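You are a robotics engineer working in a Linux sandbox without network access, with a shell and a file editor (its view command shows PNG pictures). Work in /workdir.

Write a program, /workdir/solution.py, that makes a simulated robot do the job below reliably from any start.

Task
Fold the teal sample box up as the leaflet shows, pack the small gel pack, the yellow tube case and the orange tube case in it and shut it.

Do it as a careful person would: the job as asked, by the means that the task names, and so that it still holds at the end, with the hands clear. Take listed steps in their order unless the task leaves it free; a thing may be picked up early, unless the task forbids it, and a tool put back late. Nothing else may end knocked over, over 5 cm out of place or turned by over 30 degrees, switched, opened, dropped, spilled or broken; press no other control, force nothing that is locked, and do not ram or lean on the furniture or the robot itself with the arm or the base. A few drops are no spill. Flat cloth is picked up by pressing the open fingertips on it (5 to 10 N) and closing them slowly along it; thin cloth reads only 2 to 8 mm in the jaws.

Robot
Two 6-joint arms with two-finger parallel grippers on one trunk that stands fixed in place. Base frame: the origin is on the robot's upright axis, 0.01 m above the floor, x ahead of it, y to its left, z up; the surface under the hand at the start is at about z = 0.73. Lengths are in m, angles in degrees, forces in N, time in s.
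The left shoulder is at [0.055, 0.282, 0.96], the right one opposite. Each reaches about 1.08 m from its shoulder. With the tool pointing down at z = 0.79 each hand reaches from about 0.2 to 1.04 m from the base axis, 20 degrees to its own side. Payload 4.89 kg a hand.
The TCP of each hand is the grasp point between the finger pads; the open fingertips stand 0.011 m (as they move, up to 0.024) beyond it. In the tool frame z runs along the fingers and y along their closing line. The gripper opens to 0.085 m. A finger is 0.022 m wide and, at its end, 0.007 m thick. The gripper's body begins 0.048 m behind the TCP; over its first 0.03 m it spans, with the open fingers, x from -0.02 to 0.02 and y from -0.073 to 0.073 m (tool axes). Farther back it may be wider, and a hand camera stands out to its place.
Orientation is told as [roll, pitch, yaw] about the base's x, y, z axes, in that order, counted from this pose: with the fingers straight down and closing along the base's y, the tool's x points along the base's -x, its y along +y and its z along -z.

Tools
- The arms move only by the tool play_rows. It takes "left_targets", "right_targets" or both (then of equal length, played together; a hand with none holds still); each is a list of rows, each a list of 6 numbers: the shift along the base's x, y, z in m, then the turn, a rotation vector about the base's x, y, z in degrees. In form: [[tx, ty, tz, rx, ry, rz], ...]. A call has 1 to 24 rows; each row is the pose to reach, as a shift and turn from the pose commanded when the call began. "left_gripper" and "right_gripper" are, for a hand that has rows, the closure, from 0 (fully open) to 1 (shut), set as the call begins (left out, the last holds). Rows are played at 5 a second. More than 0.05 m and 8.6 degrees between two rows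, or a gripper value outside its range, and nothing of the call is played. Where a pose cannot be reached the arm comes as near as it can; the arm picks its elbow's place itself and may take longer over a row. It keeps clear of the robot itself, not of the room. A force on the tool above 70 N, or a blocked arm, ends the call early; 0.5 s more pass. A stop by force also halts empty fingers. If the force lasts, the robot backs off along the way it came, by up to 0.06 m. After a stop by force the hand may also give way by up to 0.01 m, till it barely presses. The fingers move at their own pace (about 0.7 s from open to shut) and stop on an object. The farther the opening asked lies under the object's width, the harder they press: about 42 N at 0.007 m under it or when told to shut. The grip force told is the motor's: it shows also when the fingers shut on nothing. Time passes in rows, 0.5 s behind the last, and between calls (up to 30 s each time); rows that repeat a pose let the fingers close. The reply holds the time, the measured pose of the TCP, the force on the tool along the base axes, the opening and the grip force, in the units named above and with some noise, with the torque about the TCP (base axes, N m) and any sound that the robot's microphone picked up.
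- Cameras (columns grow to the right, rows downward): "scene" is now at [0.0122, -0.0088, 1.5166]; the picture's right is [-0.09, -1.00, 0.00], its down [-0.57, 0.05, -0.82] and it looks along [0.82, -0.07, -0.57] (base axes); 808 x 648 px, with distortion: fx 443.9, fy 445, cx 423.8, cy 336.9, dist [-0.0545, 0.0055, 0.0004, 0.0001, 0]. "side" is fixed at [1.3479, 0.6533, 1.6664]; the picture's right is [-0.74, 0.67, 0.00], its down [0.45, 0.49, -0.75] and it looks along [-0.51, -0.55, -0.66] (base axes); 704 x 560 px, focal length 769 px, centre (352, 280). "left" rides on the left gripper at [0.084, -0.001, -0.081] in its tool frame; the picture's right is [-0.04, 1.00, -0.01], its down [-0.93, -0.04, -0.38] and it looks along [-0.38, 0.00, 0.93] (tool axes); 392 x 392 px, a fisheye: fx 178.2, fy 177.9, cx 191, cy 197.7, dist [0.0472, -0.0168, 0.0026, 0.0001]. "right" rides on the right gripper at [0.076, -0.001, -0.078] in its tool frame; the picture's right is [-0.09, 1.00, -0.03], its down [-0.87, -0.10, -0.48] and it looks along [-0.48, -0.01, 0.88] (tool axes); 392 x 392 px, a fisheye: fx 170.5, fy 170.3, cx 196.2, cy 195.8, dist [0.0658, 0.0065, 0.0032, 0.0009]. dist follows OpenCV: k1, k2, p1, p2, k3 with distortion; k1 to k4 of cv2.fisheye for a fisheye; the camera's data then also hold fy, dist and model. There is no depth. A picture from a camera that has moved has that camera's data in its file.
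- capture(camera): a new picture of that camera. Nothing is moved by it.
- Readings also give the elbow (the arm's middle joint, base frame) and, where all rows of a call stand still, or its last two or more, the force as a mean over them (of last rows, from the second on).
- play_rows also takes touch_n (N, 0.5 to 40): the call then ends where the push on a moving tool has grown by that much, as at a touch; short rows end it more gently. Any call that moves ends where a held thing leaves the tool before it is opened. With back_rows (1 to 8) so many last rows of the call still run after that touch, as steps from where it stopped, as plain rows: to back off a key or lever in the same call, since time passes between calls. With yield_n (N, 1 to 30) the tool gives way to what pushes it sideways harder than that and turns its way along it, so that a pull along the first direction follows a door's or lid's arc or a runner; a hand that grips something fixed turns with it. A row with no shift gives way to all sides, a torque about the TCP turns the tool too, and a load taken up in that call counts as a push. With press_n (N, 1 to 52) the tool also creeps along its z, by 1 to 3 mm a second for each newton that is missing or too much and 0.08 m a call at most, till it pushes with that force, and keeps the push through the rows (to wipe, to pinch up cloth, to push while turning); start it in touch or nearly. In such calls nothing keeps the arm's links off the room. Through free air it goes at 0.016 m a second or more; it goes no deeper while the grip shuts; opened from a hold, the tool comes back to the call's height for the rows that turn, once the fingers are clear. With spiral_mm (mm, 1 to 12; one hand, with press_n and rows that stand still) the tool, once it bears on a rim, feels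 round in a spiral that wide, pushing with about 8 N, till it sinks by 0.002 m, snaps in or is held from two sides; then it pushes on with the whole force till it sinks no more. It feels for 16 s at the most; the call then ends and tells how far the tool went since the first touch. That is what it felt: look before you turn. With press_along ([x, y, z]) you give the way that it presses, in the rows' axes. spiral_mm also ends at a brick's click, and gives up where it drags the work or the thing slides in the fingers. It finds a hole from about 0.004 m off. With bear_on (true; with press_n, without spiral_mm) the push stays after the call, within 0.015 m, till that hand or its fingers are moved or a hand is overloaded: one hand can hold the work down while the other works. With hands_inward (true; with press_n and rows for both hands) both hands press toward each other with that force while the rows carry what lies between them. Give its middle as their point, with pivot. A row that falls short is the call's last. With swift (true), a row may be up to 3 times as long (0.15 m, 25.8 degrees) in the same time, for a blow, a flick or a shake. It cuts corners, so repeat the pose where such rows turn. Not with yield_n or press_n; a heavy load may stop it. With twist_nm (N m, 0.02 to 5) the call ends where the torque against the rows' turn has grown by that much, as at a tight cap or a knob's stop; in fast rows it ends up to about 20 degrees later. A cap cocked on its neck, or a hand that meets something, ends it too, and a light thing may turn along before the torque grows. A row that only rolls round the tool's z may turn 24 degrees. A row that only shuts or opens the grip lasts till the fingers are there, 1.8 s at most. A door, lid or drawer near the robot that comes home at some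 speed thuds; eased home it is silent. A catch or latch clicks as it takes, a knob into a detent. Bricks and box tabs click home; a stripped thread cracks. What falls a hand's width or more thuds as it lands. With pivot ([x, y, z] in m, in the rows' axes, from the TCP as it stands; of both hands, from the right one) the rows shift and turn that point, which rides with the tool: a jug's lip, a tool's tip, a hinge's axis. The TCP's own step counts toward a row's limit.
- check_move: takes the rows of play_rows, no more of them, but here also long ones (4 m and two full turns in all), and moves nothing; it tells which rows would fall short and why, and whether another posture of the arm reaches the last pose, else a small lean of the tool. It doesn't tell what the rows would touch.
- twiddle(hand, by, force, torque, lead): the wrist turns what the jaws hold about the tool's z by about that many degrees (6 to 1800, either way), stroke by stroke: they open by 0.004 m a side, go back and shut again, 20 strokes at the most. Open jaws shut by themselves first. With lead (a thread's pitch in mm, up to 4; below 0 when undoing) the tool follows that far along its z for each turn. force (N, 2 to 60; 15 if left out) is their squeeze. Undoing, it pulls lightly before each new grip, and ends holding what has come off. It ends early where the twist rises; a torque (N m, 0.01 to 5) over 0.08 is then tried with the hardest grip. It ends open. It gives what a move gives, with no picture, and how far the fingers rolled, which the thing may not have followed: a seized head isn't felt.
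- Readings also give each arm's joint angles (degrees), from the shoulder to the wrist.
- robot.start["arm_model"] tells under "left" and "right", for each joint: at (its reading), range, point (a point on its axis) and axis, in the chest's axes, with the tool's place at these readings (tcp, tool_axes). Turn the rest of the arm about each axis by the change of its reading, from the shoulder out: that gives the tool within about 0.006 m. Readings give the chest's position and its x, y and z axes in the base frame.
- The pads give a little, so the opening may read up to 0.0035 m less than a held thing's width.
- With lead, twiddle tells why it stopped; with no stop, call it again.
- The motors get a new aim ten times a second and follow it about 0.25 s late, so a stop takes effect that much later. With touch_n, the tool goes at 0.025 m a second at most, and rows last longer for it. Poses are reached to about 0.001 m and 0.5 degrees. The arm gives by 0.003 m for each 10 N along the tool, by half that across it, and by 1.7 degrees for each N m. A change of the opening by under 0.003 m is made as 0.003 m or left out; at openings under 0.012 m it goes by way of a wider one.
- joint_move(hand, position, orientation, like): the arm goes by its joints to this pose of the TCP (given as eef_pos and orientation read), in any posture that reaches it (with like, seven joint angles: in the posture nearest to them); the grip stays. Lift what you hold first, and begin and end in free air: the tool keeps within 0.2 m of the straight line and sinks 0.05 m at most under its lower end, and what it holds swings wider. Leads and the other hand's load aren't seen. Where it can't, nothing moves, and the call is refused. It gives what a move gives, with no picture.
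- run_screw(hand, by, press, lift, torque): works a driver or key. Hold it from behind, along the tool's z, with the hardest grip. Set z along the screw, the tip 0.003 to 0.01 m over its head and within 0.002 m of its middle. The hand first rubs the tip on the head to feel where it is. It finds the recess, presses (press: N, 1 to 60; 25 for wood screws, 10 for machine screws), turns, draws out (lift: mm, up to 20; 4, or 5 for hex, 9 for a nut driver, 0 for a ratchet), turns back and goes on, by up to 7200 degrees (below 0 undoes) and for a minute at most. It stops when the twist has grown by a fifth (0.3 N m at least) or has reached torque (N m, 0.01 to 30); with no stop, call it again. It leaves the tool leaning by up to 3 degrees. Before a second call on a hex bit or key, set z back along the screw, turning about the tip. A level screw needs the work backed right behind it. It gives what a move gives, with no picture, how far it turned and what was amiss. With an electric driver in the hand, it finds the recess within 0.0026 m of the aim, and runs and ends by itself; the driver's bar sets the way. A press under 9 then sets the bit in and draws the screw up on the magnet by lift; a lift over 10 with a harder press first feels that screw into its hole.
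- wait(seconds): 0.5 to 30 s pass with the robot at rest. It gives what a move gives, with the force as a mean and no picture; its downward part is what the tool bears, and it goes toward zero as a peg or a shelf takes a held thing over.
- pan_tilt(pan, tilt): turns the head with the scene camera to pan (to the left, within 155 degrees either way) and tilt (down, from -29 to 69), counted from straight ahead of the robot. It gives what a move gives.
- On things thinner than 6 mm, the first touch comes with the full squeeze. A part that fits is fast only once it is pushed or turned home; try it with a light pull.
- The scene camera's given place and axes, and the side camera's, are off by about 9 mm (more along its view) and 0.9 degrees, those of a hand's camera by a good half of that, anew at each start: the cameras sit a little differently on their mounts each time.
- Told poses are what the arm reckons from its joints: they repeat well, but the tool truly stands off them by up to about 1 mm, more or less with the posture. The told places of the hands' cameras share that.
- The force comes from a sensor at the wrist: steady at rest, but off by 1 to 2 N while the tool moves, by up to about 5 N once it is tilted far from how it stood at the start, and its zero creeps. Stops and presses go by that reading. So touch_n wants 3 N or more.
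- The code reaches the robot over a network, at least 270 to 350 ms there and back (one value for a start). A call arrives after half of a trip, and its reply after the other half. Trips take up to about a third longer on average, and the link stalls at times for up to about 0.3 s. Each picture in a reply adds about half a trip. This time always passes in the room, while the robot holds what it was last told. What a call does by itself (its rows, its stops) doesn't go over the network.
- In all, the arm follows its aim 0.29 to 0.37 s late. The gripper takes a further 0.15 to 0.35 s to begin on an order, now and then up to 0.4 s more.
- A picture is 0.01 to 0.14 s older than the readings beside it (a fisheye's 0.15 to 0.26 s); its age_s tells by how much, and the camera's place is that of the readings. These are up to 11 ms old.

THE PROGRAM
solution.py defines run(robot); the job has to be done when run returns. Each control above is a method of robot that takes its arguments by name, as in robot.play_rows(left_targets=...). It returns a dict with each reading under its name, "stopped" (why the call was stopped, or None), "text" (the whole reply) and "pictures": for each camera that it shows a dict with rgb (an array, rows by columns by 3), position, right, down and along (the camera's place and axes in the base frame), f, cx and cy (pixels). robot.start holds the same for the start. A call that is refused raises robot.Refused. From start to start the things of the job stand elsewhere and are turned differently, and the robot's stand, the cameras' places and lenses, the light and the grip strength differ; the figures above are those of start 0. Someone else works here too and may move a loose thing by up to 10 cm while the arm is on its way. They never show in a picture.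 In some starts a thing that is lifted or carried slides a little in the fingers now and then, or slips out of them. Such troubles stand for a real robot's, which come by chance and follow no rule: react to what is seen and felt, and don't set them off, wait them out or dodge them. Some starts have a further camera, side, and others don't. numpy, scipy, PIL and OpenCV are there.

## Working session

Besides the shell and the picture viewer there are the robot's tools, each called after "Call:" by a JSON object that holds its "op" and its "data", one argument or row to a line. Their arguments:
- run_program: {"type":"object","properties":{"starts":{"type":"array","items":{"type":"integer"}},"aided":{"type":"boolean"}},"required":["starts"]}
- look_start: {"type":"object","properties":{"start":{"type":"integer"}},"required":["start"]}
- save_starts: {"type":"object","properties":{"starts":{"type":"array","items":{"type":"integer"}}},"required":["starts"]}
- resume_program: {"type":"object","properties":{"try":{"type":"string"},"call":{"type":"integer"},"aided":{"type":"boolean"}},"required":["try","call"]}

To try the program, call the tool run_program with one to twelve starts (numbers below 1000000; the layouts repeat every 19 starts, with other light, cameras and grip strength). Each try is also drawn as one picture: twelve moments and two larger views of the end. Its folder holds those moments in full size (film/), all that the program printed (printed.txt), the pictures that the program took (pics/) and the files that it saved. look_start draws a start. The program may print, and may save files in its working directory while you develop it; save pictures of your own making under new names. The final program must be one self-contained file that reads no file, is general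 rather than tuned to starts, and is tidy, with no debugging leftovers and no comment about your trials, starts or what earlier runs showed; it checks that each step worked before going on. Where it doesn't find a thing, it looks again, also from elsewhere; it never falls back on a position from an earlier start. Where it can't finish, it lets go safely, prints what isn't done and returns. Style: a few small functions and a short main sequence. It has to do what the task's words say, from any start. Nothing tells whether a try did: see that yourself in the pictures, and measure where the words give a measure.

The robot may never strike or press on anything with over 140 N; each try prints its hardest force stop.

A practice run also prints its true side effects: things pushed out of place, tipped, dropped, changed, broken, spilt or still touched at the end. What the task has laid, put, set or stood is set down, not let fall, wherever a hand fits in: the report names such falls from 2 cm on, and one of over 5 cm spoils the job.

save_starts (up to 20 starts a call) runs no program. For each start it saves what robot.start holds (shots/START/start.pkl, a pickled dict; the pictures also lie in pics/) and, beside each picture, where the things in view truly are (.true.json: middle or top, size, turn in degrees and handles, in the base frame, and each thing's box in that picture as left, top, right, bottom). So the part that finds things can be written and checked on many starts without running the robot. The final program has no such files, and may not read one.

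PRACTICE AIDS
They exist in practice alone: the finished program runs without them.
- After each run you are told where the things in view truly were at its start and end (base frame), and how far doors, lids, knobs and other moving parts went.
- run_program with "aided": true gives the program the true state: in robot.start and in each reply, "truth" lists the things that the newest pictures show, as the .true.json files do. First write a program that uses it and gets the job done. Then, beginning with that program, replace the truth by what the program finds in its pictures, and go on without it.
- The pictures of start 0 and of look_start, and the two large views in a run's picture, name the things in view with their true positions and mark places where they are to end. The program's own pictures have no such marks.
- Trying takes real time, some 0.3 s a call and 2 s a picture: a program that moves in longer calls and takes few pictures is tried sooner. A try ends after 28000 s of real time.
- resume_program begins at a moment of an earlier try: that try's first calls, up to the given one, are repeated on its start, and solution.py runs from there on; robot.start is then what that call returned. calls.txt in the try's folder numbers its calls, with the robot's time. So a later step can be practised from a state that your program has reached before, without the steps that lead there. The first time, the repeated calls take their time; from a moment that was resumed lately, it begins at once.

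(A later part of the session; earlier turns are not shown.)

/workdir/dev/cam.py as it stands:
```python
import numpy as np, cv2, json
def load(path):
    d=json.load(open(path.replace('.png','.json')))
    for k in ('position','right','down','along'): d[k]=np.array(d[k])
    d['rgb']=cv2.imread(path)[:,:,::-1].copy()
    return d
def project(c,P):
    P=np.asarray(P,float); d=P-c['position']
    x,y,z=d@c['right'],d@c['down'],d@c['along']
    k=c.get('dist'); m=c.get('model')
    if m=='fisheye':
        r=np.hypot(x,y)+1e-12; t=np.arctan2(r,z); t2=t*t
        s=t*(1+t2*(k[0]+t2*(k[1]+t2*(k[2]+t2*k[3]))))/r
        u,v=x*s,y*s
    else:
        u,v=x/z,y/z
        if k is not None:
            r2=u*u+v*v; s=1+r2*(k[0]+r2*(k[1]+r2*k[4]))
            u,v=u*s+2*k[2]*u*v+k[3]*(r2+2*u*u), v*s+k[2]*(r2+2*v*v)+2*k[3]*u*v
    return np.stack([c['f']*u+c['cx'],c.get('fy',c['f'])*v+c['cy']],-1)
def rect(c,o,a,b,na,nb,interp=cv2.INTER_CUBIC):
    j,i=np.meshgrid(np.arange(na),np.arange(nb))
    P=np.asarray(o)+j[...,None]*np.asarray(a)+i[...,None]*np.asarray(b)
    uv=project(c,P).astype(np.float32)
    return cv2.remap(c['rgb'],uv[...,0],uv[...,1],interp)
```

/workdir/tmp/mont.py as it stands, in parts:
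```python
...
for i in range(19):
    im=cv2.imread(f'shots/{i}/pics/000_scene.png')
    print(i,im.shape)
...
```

Call:
{"op": "resume_program", "data": {
  "try": "009_start3",
  "call": 23,
  "aided": true
}}

```text
start 3: the program ran to its end; ended at 80 s after 20 calls; force stops 0; side effects: sb box is still touched; picture: runs/010_start3/film.png
truly, at the start (base frame, m): teal sample box middle [0.61, 0.046, 0.735], turned -85.0 degrees; small gel pack middle [0.611, 0.216, 0.743]; teal sample box inside top [0.612, 0.046, 0.737], turned -85.0 degrees; yellow tube case middle [0.584, -0.238, 0.743], turned 179.0 degrees; orange tube case middle [0.695, -0.205, 0.743], turned -179.0 degrees; teal sample box left front ear middle [0.514, 0.152, 0.735], turned to -0.0 degrees (shut 90.0, open 0.0); teal sample box left side middle [0.6, 0.159, 0.735], turned to 0.0 degrees (shut 90.0, open 0.0); teal sample box left back ear middle [0.684, 0.166, 0.735], turned to 0.0 degrees (shut 90.0, open 0.0); teal sample box front wall middle [0.526, 0.039, 0.735], turned to -0.0 degrees (shut 90.0, open 0.0); teal sample box wall top middle [0.5, 0.036, 0.735], turned to -0.0 degrees (shut 90.0, open 0.0); teal sample box inner wall middle [0.475, 0.034, 0.735], turned to 0.0 degrees (shut 90.0, open 0.0); teal sample box back wall middle [0.694, 0.053, 0.735], turned to -0.0 degrees (shut 90.0, open 0.0); teal sample box left lid wing middle [0.766, 0.163, 0.735], turned to 0.0 degrees (shut 90.0, open 0.0); teal sample box right front ear middle [0.533, -0.075, 0.735], turned to -0.0 degrees (shut 90.0, open 0.0); teal sample box right back ear middle [0.703, -0.061, 0.735], turned to 0.0 degrees (shut 90.0, open 0.0); teal sample box lid middle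 [0.773, 0.059, 0.735], turned to -0.0 degrees (shut 90.0, open 0.0)
truly, at the end (base frame, m): teal sample box middle [0.611, 0.046, 0.735], turned -85.0 degrees; small gel pack middle [0.611, 0.216, 0.743]; teal sample box inside top [0.613, 0.046, 0.737], turned -85.0 degrees; yellow tube case middle [0.584, -0.238, 0.743], turned 179.0 degrees; orange tube case middle [0.695, -0.205, 0.743], turned -179.0 degrees; teal sample box right side middle [0.619, -0.048, 0.758], turned to 83.7 degrees (shut 90.0, open 0.0); teal sample box back wall middle [0.695, 0.053, 0.735], turned to 0.0 degrees (shut 90.0, open 0.0); teal sample box front wall middle [0.527, 0.039, 0.735], turned to -0.0 degrees (shut 90.0, open 0.0); teal sample box right back ear middle [0.701, -0.051, 0.757], turned to -23.6 degrees (shut 90.0, open 0.0); teal sample box right front ear middle [0.536, -0.066, 0.757], turned to -23.6 degrees (shut 90.0, open 0.0); teal sample box wall top middle [0.502, 0.037, 0.735], turned to -0.0 degrees (shut 90.0, open 0.0); teal sample box left side middle [0.602, 0.16, 0.735], turned to 0.0 degrees (shut 90.0, open 0.0); teal sample box inner wall middle [0.476, 0.035, 0.735], turned to -0.0 degrees (shut 90.0, open 0.0); teal sample box left back ear middle [0.685, 0.167, 0.735], turned to 0.0 degrees (shut 90.0, open 0.0); teal sample box left front ear middle [0.515, 0.152, 0.735], turned to -0.0 degrees (shut 90.0, open 0.0); teal sample box lid middle [0.774, 0.06, 0.735], turned to -0.0 degrees (shut 90.0, open 0.0)
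truly, parts that move: teal sample box left front ear turns from 90 (shut) to 0 (open) degrees: -0 at the start, -0 to -0 on the way, -0 at the end; teal sample box left side turns from 90 (shut) to 0 (open) degrees: 0 at the start, 0 to 0 on the way, 0 at the end; teal sample box left back ear turns from 90 (shut) to 0 (open) degrees: 0 at the start, 0 to 0 on the way, 0 at the end; teal sample box front wall turns from 90 (shut) to 0 (open) degrees: -0 at the start, -0 to -0 on the way, -0 at the end; teal sample box wall top turns from 90 (shut) to 0 (open) degrees: -0 at the start, -0 to -0 on the way, -0 at the end; teal sample box inner wall turns from 90 (shut) to 0 (open) degrees: 0 at the start, 0 to 0 on the way, -0 at the end; teal sample box back wall turns from 90 (shut) to 0 (open) degrees: -0 at the start, -0 to -0 on the way, 0 at the end; teal sample box left lid wing turns from 90 (shut) to 0 (open) degrees: 0 at the start, 0 to 0 on the way, 0 at the end
```

```bash
cd /workdir; d=$(ls -d runs/* | tail -1); cat $d/log.txt
```

```text
 35.6 right    L[-0.2, -9.5, 3.5] F[-3.5, 4.7, 28.8] R[0.3, -129.0, 18.9] F[-0.6, -1.2, 1.0] box[0, 0, 1] y5 t0 RS47 
 37.2 to70     L[-0.2, -9.5, 3.5] F[-2.9, 5.0, 28.7] R[-0.1, -115.3, 30.0] F[-0.8, -0.9, 0.1] box[0, 0, 1] y5 t0 RS69 
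 38.7 to92     L[-0.2, -9.5, 3.5] F[-3.1, 4.6, 28.8] R[0.3, -102.9, 33.1] F[-0.7, -3.3, -1.0] box[0, 0, 1] y5 t0 RS90 
 40.2 back     L[-0.2, -9.6, 3.5] F[-2.7, 5.2, 28.7] R[0.5, -129.4, 19.7] F[-0.9, 0.5, 0.5] box[0, 0, 1] y5 t0 RS47 
 41.9 to92     L[-0.1, -9.6, 3.5] F[-3.0, 4.9, 28.6] R[0.4, -102.7, 32.4] F[-0.7, -3.4, -1.3] box[0, 0, 1] y5 t0 RS90 
 43.4 back     L[-0.1, -9.6, 3.5] F[-2.6, 4.5, 28.9] R[-0.4, -129.1, 19.4] F[-0.6, 0.3, 1.2] box[0, 0, 1] y5 t0 RS49 
 45.3 to110    L[-0.1, -9.6, 3.5] F[-2.6, 4.7, 28.8] R[0.1, -91.5, 31.4] F[-1.1, -3.4, 0.5] box[0, 0, 1] y5 t0 RS109 
 46.8 back     L[-0.1, -9.6, 3.5] F[-3.1, 4.8, 29.1] R[0.3, -129.4, 19.4] F[-0.4, 0.3, 0.9] box[0, 0, 1] y5 t0 RS55 
 48.9 to130    L[-0.0, -9.6, 3.5] F[-2.0, 4.2, 28.5] R[0.1, -81.0, 25.9] F[-0.1, -3.8, 1.3] box[0, 0, 1] y5 t0 RS128 
 52.8 wait     L[-0.1, -9.7, 3.5] F[-2.3, 4.1, 28.0] R[0.2, -80.9, 25.8] F[0.1, -3.1, 1.1] box[0, 0, 1] y5 t0 RS129 
 54.5 back     L[-0.1, -9.7, 3.5] F[-2.1, 4.6, 28.5] R[0.4, -129.3, 19.3] F[-0.5, 0.3, 0.8] box[0, 0, 1] y5 t0 RS73 
 56.6 to130    L[0.1, -9.7, 3.5] F[-2.0, 3.8, 28.1] R[0.2, -80.6, 26.0] F[0.4, -2.0, 2.0] box[0, 0, 1] y5 t0 RS129 
 60.4 wait     L[0.1, -9.7, 3.5] F[-2.0, 4.3, 28.5] R[0.1, -80.7, 26.1] F[0.4, -1.9, 2.3] box[0, 0, 1] y5 t0 RS129 
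 62.1 back     L[0.1, -9.7, 3.5] F[-2.4, 4.2, 29.2] R[0.1, -129.8, 19.4] F[-0.4, 0.2, 0.9] box[0, 0, 1] y5 t0 RS76 
 64.4 to150    L[0.1, -9.7, 3.5] F[-2.5, 5.3, 30.8] R[-0.0, -74.5, 20.0] F[-3.6, -9.0, 8.1] box[0, 0, 1] y5 t0 RS142 RFE-15 RBE-15 
 66.3 back     L[0.2, -9.7, 3.4] F[-3.0, 5.5, 31.5] R[0.1, -129.3, 19.5] F[-0.7, 0.2, 0.6] box[0, 0, 1] y5 t0 RS80 RFE-4 RBE-4 
 68.8 to165    L[0.2, -9.7, 3.5] F[-2.2, 5.0, 30.2] R[0.6, -72.2, 16.1] F[-5.1, -12.7, 18.1] box[0, 0, 1] y5 t0 RS150 RFE-36 RBE-36 
 70.7 back     L[0.5, -9.5, 3.5] F[-2.8, 6.0, 30.8] R[-0.1, -129.3, 19.3] F[-0.3, -0.3, 0.8] box[0, 0, 1] y5 t0 RS84 RFE-24 RBE-24 
 79.5 wait     L[0.6, -9.7, 3.5] F[-2.6, 5.0, 30.5] R[-0.0, -129.3, 19.4] F[-0.4, 0.0, 0.9] box[0, 0, 1] y5 t0 RS84 RFE-24 RBE-24 
```

```bash
cd /workdir
for g in osmesa egl; do MUJOCO_GL=$g timeout 60 python3 -c "
import mujoco
m=mujoco.MjModel.from_xml_string('<mujoco><worldbody><light pos=\"0 0 2\"/><geom size=\".1\"/></worldbody></mujoco>');d=mujoco.MjData(m);mujoco.mj_forward(m,d)
r=mujoco.Renderer(m,100,100);r.update_scene(d);print('$g',r.render().mean())" 2>&1 | tail -1; done
cat > tmp/a.py <<'E'
import sys; sys.path.insert(0,'dev')
from cam import *
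tb=json.load(open('dev/truebox.json'))
ims=[]
for i in range(19):
    c=load(f'shots/{i}/pics/000_scene.png'); z=tb[str(i)][2]
    s=0.0025
    im=rect(c,[1.2,0.6,z],[0,-s,0],[-s,0,0],440,360)[:,:,::-1].copy()
    for x in np.arange(0.3,1.2,0.1):
        for y in np.arange(-0.5,0.6,0.1): cv2.circle(im,(int((0.6-y)/s),int((1.2-x)/s)),2 if abs(y)<.01 else 1,(0,0,255),-1)
    cv2.putText(im,str(i),(10,30),0,1,(0,0,255),2); ims.append(im)
ims.append(ims[0]*0)
cv2.imwrite('tmp/a.png',np.vstack([np.hstack(ims[i:i+4]) for i in range(0,20,4)]))
E
python3 tmp/a.py
```

```text
AttributeError: 'NoneType' object has no attribute 'glGetError'
AttributeError: 'NoneType' object has no attribute 'eglQueryString'
```

View /workdir/tmp/a.png

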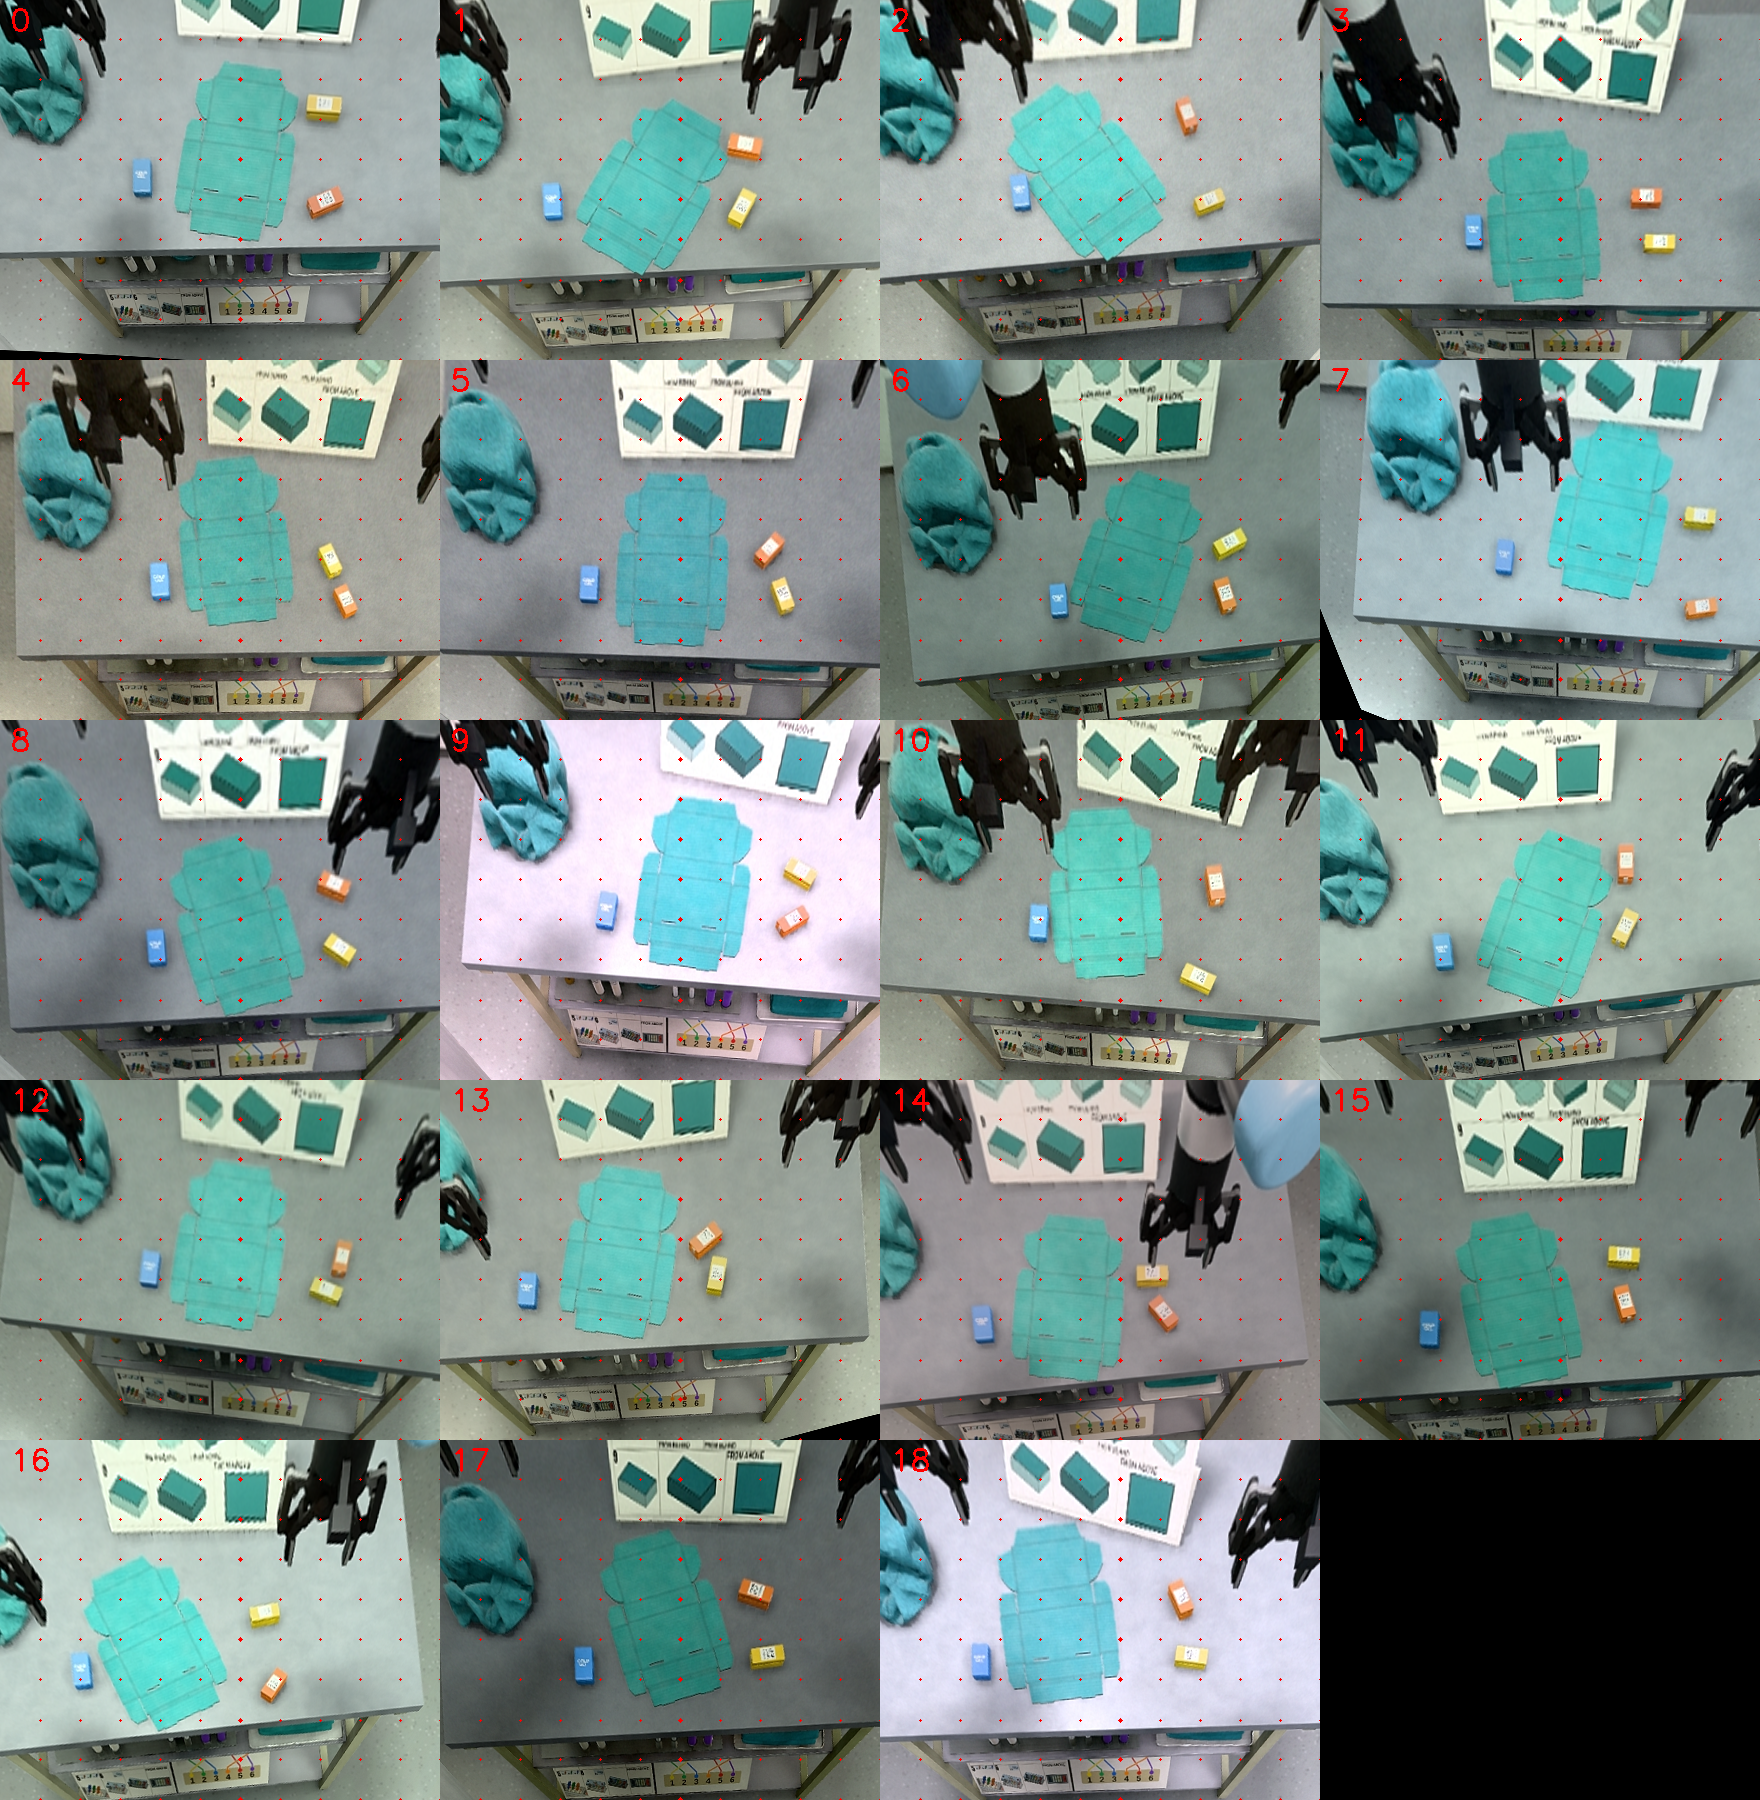

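```bash
cd /workdir; cat > dev/motion.py <<'E'
import numpy as np
import cv2
from scipy.spatial.transform import Rotation

HANDS = {1: "left", -1: "right"}
X, Y, Z = np.eye(3)


def vec(*numbers):
    return np.array(numbers, float)


def turn(axis, degrees):
    return Rotation.from_rotvec(np.radians(degrees) * np.asarray(axis, float)).as_matrix()


def tool(yaw=0, left=0, away=0):
    return turn(X, -left) @ turn(Y, away) @ turn(Z, yaw) @ np.diag([-1.0, 1.0, -1.0])


def tip(opening=0, x=0, y=0):
    return vec(x, y, np.sqrt(57.5 ** 2 - (opening / 2 - 5.5) ** 2) - 33.2)


class Trouble(Exception):
    pass


class Arms:
    def __init__(self, robot):
        self.robot, self.reply = robot, robot.start
        self.aim = {s: self.measured(s) for s in HANDS}
        self.origin, self.axes = np.zeros(3), np.eye(3)

    def read(self, s, what):
        return np.array(self.reply[f"{HANDS[s]}_{what}"], float)

    def measured(self, s):
        angles = self.read(s, "orientation")
        return 1000 * self.read(s, "eef_pos"), Rotation.from_euler("xyz", angles, degrees=True).as_matrix() @ tool()

    def pose(self, point, R, offset=tip()):
        R = self.axes @ R
        return self.origin + self.axes @ np.asarray(point, float) - R @ offset, R

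    def where(self, s, offset=tip()):
        p, R = self.measured(s)
        return (p + R @ offset - self.origin) @ self.axes

    def force(self, s):
        return self.read(s, "ft_force") @ self.axes

    def rows(self, s, poses, step):
        out, (p0, R0) = [], self.aim[s]
        for pose in poses:
            p, R = pose[:2]
            spin = Rotation.from_matrix(R @ R0.T).as_rotvec(degrees=True)
            n = int(max(np.linalg.norm(p - p0) / (pose[2] if len(pose) > 2 else step), np.linalg.norm(spin) / 8.4)) + 1
            out += [(p0 + (p - p0) * k / n, turn(spin, k / n) @ R0) for k in range(1, n + 1)]
            p0, R0 = p, R
        return out

    def move(self, ways, step=45, opening=None, rest=0, **options):
        ways = {s: self.rows(s, poses, step) for s, poses in ways.items()}
        count = max(map(len, ways.values())) + rest
        ways = {s: way + way[-1:] * (count - len(way)) for s, way in ways.items()}
        for first in range(0, count, 24):
            call = dict(options)
            for s, way in ways.items():
                p0, R0 = self.aim[s]
                call[HANDS[s] + "_targets"] = [
                    np.r_[(p - p0) / 1000, Rotation.from_matrix(R @ R0.T).as_rotvec(degrees=True)].tolist()
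                    for p, R in way[first:first + 24]]
                if opening is not None and first == 0:
                    call[HANDS[s] + "_gripper"] = float(1 - opening / 85)
            self.reply = self.robot.play_rows(**call)
            short = "out of reach" in self.reply["text"]
            for s, way in ways.items():
                astray = short or self.reply["stopped"] or "press_n" in options
                self.aim[s] = self.measured(s) if astray else way[first:first + 24][-1]
            if short:
                raise Trouble(" ".join(l for l in self.reply["text"].splitlines() if "reach" in l))
            if self.reply["stopped"]:
                return True
        return False
E
cat > dev/devlog.py <<'E'


LOG = open('log.txt', 'w')
def log(*a):
    print(*a, file=LOG, flush=True)
SHORT = {'left side':'LS','right side':'RS','left front ear':'LFE','right front ear':'RFE','left back ear':'LBE','right back ear':'RBE','front wall':'FW','wall top':'WT','inner wall':'IW','back wall':'BW','lid':'LID','left lid wing':'LW','right lid wing':'RW','lid flap':'FL'}
BASEPTS = {('', 'centre'):(0,0),(' left side','pivot'):(0,91.5),(' right side','pivot'):(0,-91.5),(' front wall','pivot'):(-61.5,0),(' back wall','pivot'):(61.5,0)}
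LIDPTS = {(' lid','centre'):(163.4,0),(' lid','pivot'):(106.5,0),(' lid flap','pivot'):(220,0),(' left lid wing','pivot'):(163.4,87),(' right lid wing','pivot'):(163.4,-87)}
KNOWN = ('time_s','left_','right_','chest','head pan','left joints','right joints')
def things(A):
    return {t['name']: t for t in A.reply.get('truth', [])}
def true_frame(A, pts=BASEPTS):
    th = things(A)
    ks = [k for k in pts if 'teal sample box' + k[0] in th]
    a = np.array([[*pts[k], 1.5] for k in ks]); b = 1000 * np.array([th['teal sample box' + k[0]][k[1]] for k in ks])
    P, Q = a - a.mean(0), b - b.mean(0)
    yaw = np.degrees(np.arctan2((P[:,0]*Q[:,1]-P[:,1]*Q[:,0]).sum(), (P[:,:2]*Q[:,:2]).sum())) if len(ks) > 1 else th['teal sample box']['yaw'] + 90
    return b.mean(0) - turn(Z, yaw) @ a.mean(0), turn(Z, yaw)
def fmt(v, d=1):
    return '(' + ' '.join('%.*f' % (d, x) for x in v) + ')'
PREV = {}
def show(A, note='', hands=(1, -1)):
    th = things(A); r = A.reply
    b = th.get('teal sample box')
    bs = '' if not b else 'box%s y%.0f t%.0f' % (fmt((1000 * np.array(b['centre']) - A.origin) @ A.axes, 0), b['yaw'] + 90 - np.degrees(np.arctan2(A.axes[1,0], A.axes[0,0])), b['tilt'])
    now = {v: round(th['teal sample box ' + k]['now']) for k, v in SHORT.items() if 'teal sample box ' + k in th}
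    ch = ' '.join('%s%d' % kv for kv in now.items() if PREV.get(kv[0], 0) != kv[1]); PREV.update(now)
    log('%5.1f %-9s' % (r['time_s'], note), *['%s%s F%s%s' % (HANDS[s][0].upper(), fmt(A.where(s, tip(1000 * A.read(s, 'width')))), fmt(A.force(s)), ' w%.1f g%.0f' % (1000 * A.read(s, 'width'), A.read(s, 'grasp_force')) if A.read(s, 'width') > 0.0005 else '') for s in hands], bs, ch,
        *[l[:110].replace('the force on the tool changed by as much as was asked; the commanded pose now lies', 'touch') for l in r['text'].splitlines() if not l.startswith(KNOWN)])
def snap(A, *cams):
    for c in cams:
        r = A.robot.capture(camera=c)
    A.reply = dict(A.reply, truth=r.get('truth', []))
E
cat > dev/steps.py <<'E'


def stance(s, lean=0, away=0):
    return tool(-90 * s, lean * s, away)

def hold_pose(A, s, u, v, z):
    return A.pose((u, v, z), stance(s, 18), tip(x=11))

def press(A, s, newtons):
    A.move({s: [A.aim[s]]}, rest=3, press_n=newtons, press_along=[0, 0, -1], bear_on=True)

def hold(A, s, u, v, newtons=30):
    A.move({s: [hold_pose(A, s, u, v, 60), (*hold_pose(A, s, u, v, 12), 25), (*hold_pose(A, s, u, v, 3 - newtons * 0.3), 6)]})
    show(A, 'hold')

def rise(A, s, z):
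    p, R = A.aim[s]
    return vec(p[0], p[1], A.origin[2] + z + 24), R, 25

def drag(A, origin, axes):
    A.move({s: [hold_pose(A, s, 20, 70 * s, 40), (*hold_pose(A, s, 20, 70 * s, 8), 20), (*hold_pose(A, s, 20, 70 * s, 1), 4)] for s in HANDS}, opening=0)
    show(A, 'press')
    A.origin, A.axes = origin, axes
    A.move({s: [hold_pose(A, s, 20, 70 * s, 1)] for s in HANDS}, step=12)
    show(A, 'dragged')
    A.move({s: [rise(A, s, 30)] for s in HANDS})

def fold_side(A, s):
    R, corner = stance(s), tip(x=-11)
    at = lambda a, r: A.pose((0, s * (91.5 + r * np.cos(np.radians(a))), 0.3 + r * np.sin(np.radians(a))), R, corner)
    A.move({s: [A.pose((0, s * 142, 60), R, corner), (*A.pose((0, s * 142, 8), R, corner), 25), (*at(0, 50), 5), (*at(0, 40), 4)]})
    show(A, 'edge', [s])
    A.move({s: [at(a, 40 + a / 90 * 1.5) for a in range(9, 91, 9)]})
    show(A, '90', [s])
    A.move({s: [A.pose((0, s * v, z), R, corner) for v, z in ((80, 45), (68, 42), (54, 34.5))]}, step=8, rest=8)
    show(A, 'over', [s])
    A.move({s: [A.pose((0, s * v, z), R, corner) for v, z in ((68, 45), (85, 60))]}, step=15)
    show(A, 'free', [s])

def fold_ear(A, s, e, end=170):
    R = stance(s)
    def at(a, z=22):
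        c, n = np.cos(np.radians(a)), np.sin(np.radians(a))
        off = 1.5 + 11 * abs(c) + 7.5 * abs(n)
        return A.pose((e * (58 + 32 * c + off * n), s * (96 - 32 * n + off * c), z), R)
    A.move({s: [at(-25, 65), (*at(-25), 25)] + [at(a) for a in (0, 20, 40, 65, 90)]})
    show(A, 'ear90', [s])
    A.move({s: [at(a) for a in (110, 130, 150, end)]}, rest=3)
    show(A, 'earover', [s])
    A.move({s: [at(140, 30), at(130, 65)]}, step=25)
    show(A, 'free', [s])
E
cat dev/motion.py dev/devlog.py dev/steps.py > solution.py; cat >> solution.py <<'E'
def run(robot):
    A = Arms(robot)
    A.origin, A.axes = true_frame(A)
    robot.pan_tilt(pan=0, tilt=50)
    drag(A, vec(665, 25, A.origin[2]), turn(Z, 1.5))
    snap(A, 'scene')
    show(A)
    A.origin, A.axes = true_frame(A)
    hold(A, 1, 0, 35)
    fold_side(A, -1)
    hold(A, -1, 0, -45)
    A.move({1: [rise(A, 1, 40)]})
    fold_side(A, 1)
    fold_ear(A, 1, -1)
    fold_ear(A, 1, 1, 180)
    snap(A, 'scene', 'side')
E
```

```text
(no output)
```

Call:
{"op": "run_program", "data": {
  "starts": [0],
  "aided": true
}}

```text
start 0: the program ran to its end; ended at 57 s after 24 calls; force stops 0; side effects: sb box is still touched; picture: runs/011_start0/film.png
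truly, at the start (base frame, m): teal sample box middle [0.756, 0.013, 0.732], turned -100.0 degrees; small gel pack middle [0.74, 0.238, 0.739]; teal sample box inside top [0.757, 0.012, 0.733], turned -100.0 degrees; yellow tube case middle [0.891, -0.203, 0.741], turned -7.0 degrees; orange tube case middle [0.666, -0.204, 0.741], turned -158.0 degrees; teal sample box left front ear middle [0.691, 0.14, 0.732], turned to -0.0 degrees (shut 90.0, open 0.0); teal sample box left side middle [0.776, 0.125, 0.732], turned to 0.0 degrees (shut 90.0, open 0.0); teal sample box wall top middle [0.647, 0.032, 0.732], turned to -0.0 degrees (shut 90.0, open 0.0); teal sample box inner wall middle [0.622, 0.037, 0.732], turned to 0.0 degrees (shut 90.0, open 0.0); teal sample box front wall middle [0.673, 0.028, 0.732], turned to -0.0 degrees (shut 90.0, open 0.0); teal sample box left back ear middle [0.858, 0.11, 0.732], turned to 0.0 degrees (shut 90.0, open 0.0); teal sample box back wall middle [0.838, -0.003, 0.732], turned to -0.0 degrees (shut 90.0, open 0.0); teal sample box right front ear middle [0.65, -0.084, 0.732], turned to -0.0 degrees (shut 90.0, open 0.0); teal sample box left lid wing middle [0.937, 0.085, 0.732], turned to 0.0 degrees (shut 90.0, open 0.0); teal sample box right side middle [0.735, -0.1, 0.732], turned to 0.0 degrees (shut 90.0, open 0.0); teal lab t-shirt middle [0.96, 0.484, 0.776], its own corners (two of the hem, then the upper outer ends) [[1.002, 0.582, 0.732], [0.984, 0.551, 0.732], [0.921, 0.582, 0.761], [0.934, 0.58, 0.734]], the middle of its top edge [0.938, 0.426, 0.809], 12% lying open
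truly, at the end (base frame, m): teal sample box middle [0.691, 0.024, 0.732], turned -96.0 degrees; small gel pack middle [0.74, 0.238, 0.739]; teal sample box inside top [0.692, 0.024, 0.733], turned -96.0 degrees; yellow tube case middle [0.891, -0.203, 0.741], turned -7.0 degrees; orange tube case middle [0.666, -0.204, 0.741], turned -158.0 degrees; teal sample box right side middle [0.679, -0.089, 0.732], turned to 0.0 degrees (shut 90.0, open 0.0); teal sample box front wall middle [0.607, 0.033, 0.732], turned to 0.0 degrees (shut 90.0, open 0.0); teal sample box back wall middle [0.775, 0.016, 0.732], turned to 0.0 degrees (shut 90.0, open 0.0); teal sample box left back ear middle [0.786, 0.129, 0.733], turned to 0.1 degrees (shut 90.0, open 0.0); teal sample box left side middle [0.702, 0.138, 0.733], turned to 3.9 degrees (shut 90.0, open 0.0); teal sample box right back ear middle [0.762, -0.098, 0.732], turned to 0.1 degrees (shut 90.0, open 0.0); teal sample box right front ear middle [0.593, -0.081, 0.732], turned to 0.0 degrees (shut 90.0, open 0.0); teal sample box wall top middle [0.581, 0.035, 0.732], turned to -0.0 degrees (shut 90.0, open 0.0); teal sample box inner wall middle [0.556, 0.038, 0.732], turned to -0.0 degrees (shut 90.0, open 0.0); teal sample box left lid wing middle [0.866, 0.11, 0.732], turned to 0.0 degrees (shut 90.0, open 0.0); teal sample box lid middle [0.853, 0.008, 0.732], turned to -0.0 degrees (shut 90.0, open 0.0)
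truly, parts that move: teal sample box left front ear turns from 90 (shut) to 0 (open) degrees: -0 at the start, -0 to -0 on the way, 0 at the end; teal sample box left side turns from 90 (shut) to 0 (open) degrees: 0 at the start, 0 to 3.9 on the way, 3.9 at the end; teal sample box wall top turns from 90 (shut) to 0 (open) degrees: -0 at the start, -0 to -0 on the way, -0 at the end; teal sample box inner wall turns from 90 (shut) to 0 (open) degrees: 0 at the start, 0 to 0 on the way, -0 at the end; teal sample box front wall turns from 90 (shut) to 0 (open) degrees: -0 at the start, -0 to -0 on the way, 0 at the end; teal sample box left back ear turns from 90 (shut) to 0 (open) degrees: 0 at the start, 0 to 0.1 on the way, 0.1 at the end; teal sample box back wall turns from 90 (shut) to 0 (open) degrees: -0 at the start, -0 to -0 on the way, 0 at the end; teal sample box right front ear turns from 90 (shut) to 0 (open) degrees: -0 at the start, -0 to -0 on the way, 0 at the end
```

```bash
cd /workdir; d=$(ls -d runs/* | tail -1); cat $d/log.txt; ls $d/pics
```

```text
  5.9 press     L(19.9 59.2 6.4) F(-0.3 -1.2 3.2) R(20.2 -58.9 5.7) F(-0.8 0.1 4.2) box(0 0 1) y1 t0 
  8.7 dragged   L(20.9 59.7 6.4) F(3.2 -0.9 5.2) R(19.9 -60.0 5.7) F(0.4 -0.5 3.7) box(24 -2 1) y-8 t0 
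 10.2           L(20.1 59.8 31.0) F(0.2 -0.2 -0.3) R(19.4 -59.4 30.6) F(-0.7 1.2 -0.3) box(24 -2 1) y-8 t0 
 13.3 hold      L(0.2 24.2 6.0) F(-4.9 0.2 17.8) R(2.7 -57.7 31.1) F(-0.8 0.5 -0.4) box(0 0 2) y-0 t0 
 16.6 edge      R(-0.4 -146.1 0.5) F(0.4 -9.9 1.3) box(0 1 2) y-0 t0 
 19.6 90        R(-0.5 -102.7 42.2) F(1.1 -0.2 -0.1) box(1 2 2) y-0 t0 
 23.4 over      R(-0.5 -64.6 34.7) F(0.6 -0.6 0.0) box(1 2 2) y-0 t0 
 25.2 free      R(-0.6 -95.9 60.0) F(-0.3 0.8 -0.9) box(1 2 2) y-0 t0 
 28.1 hold      L(1.2 25.7 5.7) F(-1.3 3.0 15.4) R(-0.2 -34.1 5.4) F(-4.6 -0.4 17.0) box(1 2 2) y-0 t0 
 32.8 edge      L(0.5 147.5 0.8) F(-0.7 12.3 0.5) box(1 0 2) y-0 t0 
 35.8 90        L(0.1 102.8 42.5) F(-0.5 0.6 0.5) box(2 0 2) y-0 t0 LS4
 39.6 over      L(-0.1 64.7 34.6) F(-0.1 0.9 -0.4) box(2 0 2) y-0 t0 
 41.4 free      L(0.2 95.9 60.7) F(-1.0 -0.4 0.0) box(2 0 2) y-0 t0 
 44.2 ear90     L(-67.1 63.9 22.4) F(-0.4 0.4 0.0) box(2 0 2) y-0 t0 
 46.7 earover   L(-28.8 76.4 22.4) F(-1.0 0.2 0.0) box(2 0 2) y-0 t0 
 48.4 free      L(-48.9 61.8 64.9) F(-0.3 0.5 -0.1) box(2 0 2) y-0 t0 
 51.6 ear90     L(67.5 64.2 22.6) F(-0.7 0.3 0.2) box(2 0 2) y-0 t0 
 54.0 earover   L(26.2 82.9 22.4) F(-1.1 -0.3 -0.1) box(2 0 2) y-0 t0 
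 55.9 free      L(48.1 61.5 65.7) F(-0.3 0.5 0.1) box(2 0 2) y-0 t0 
000_left.json
000_left.png
000_right.json
000_right.png
000_scene.json
000_scene.png
000_side.json
000_side.png
006_scene.json
006_scene.png
031_scene.json
031_scene.png
032_side.json
032_side.png
```

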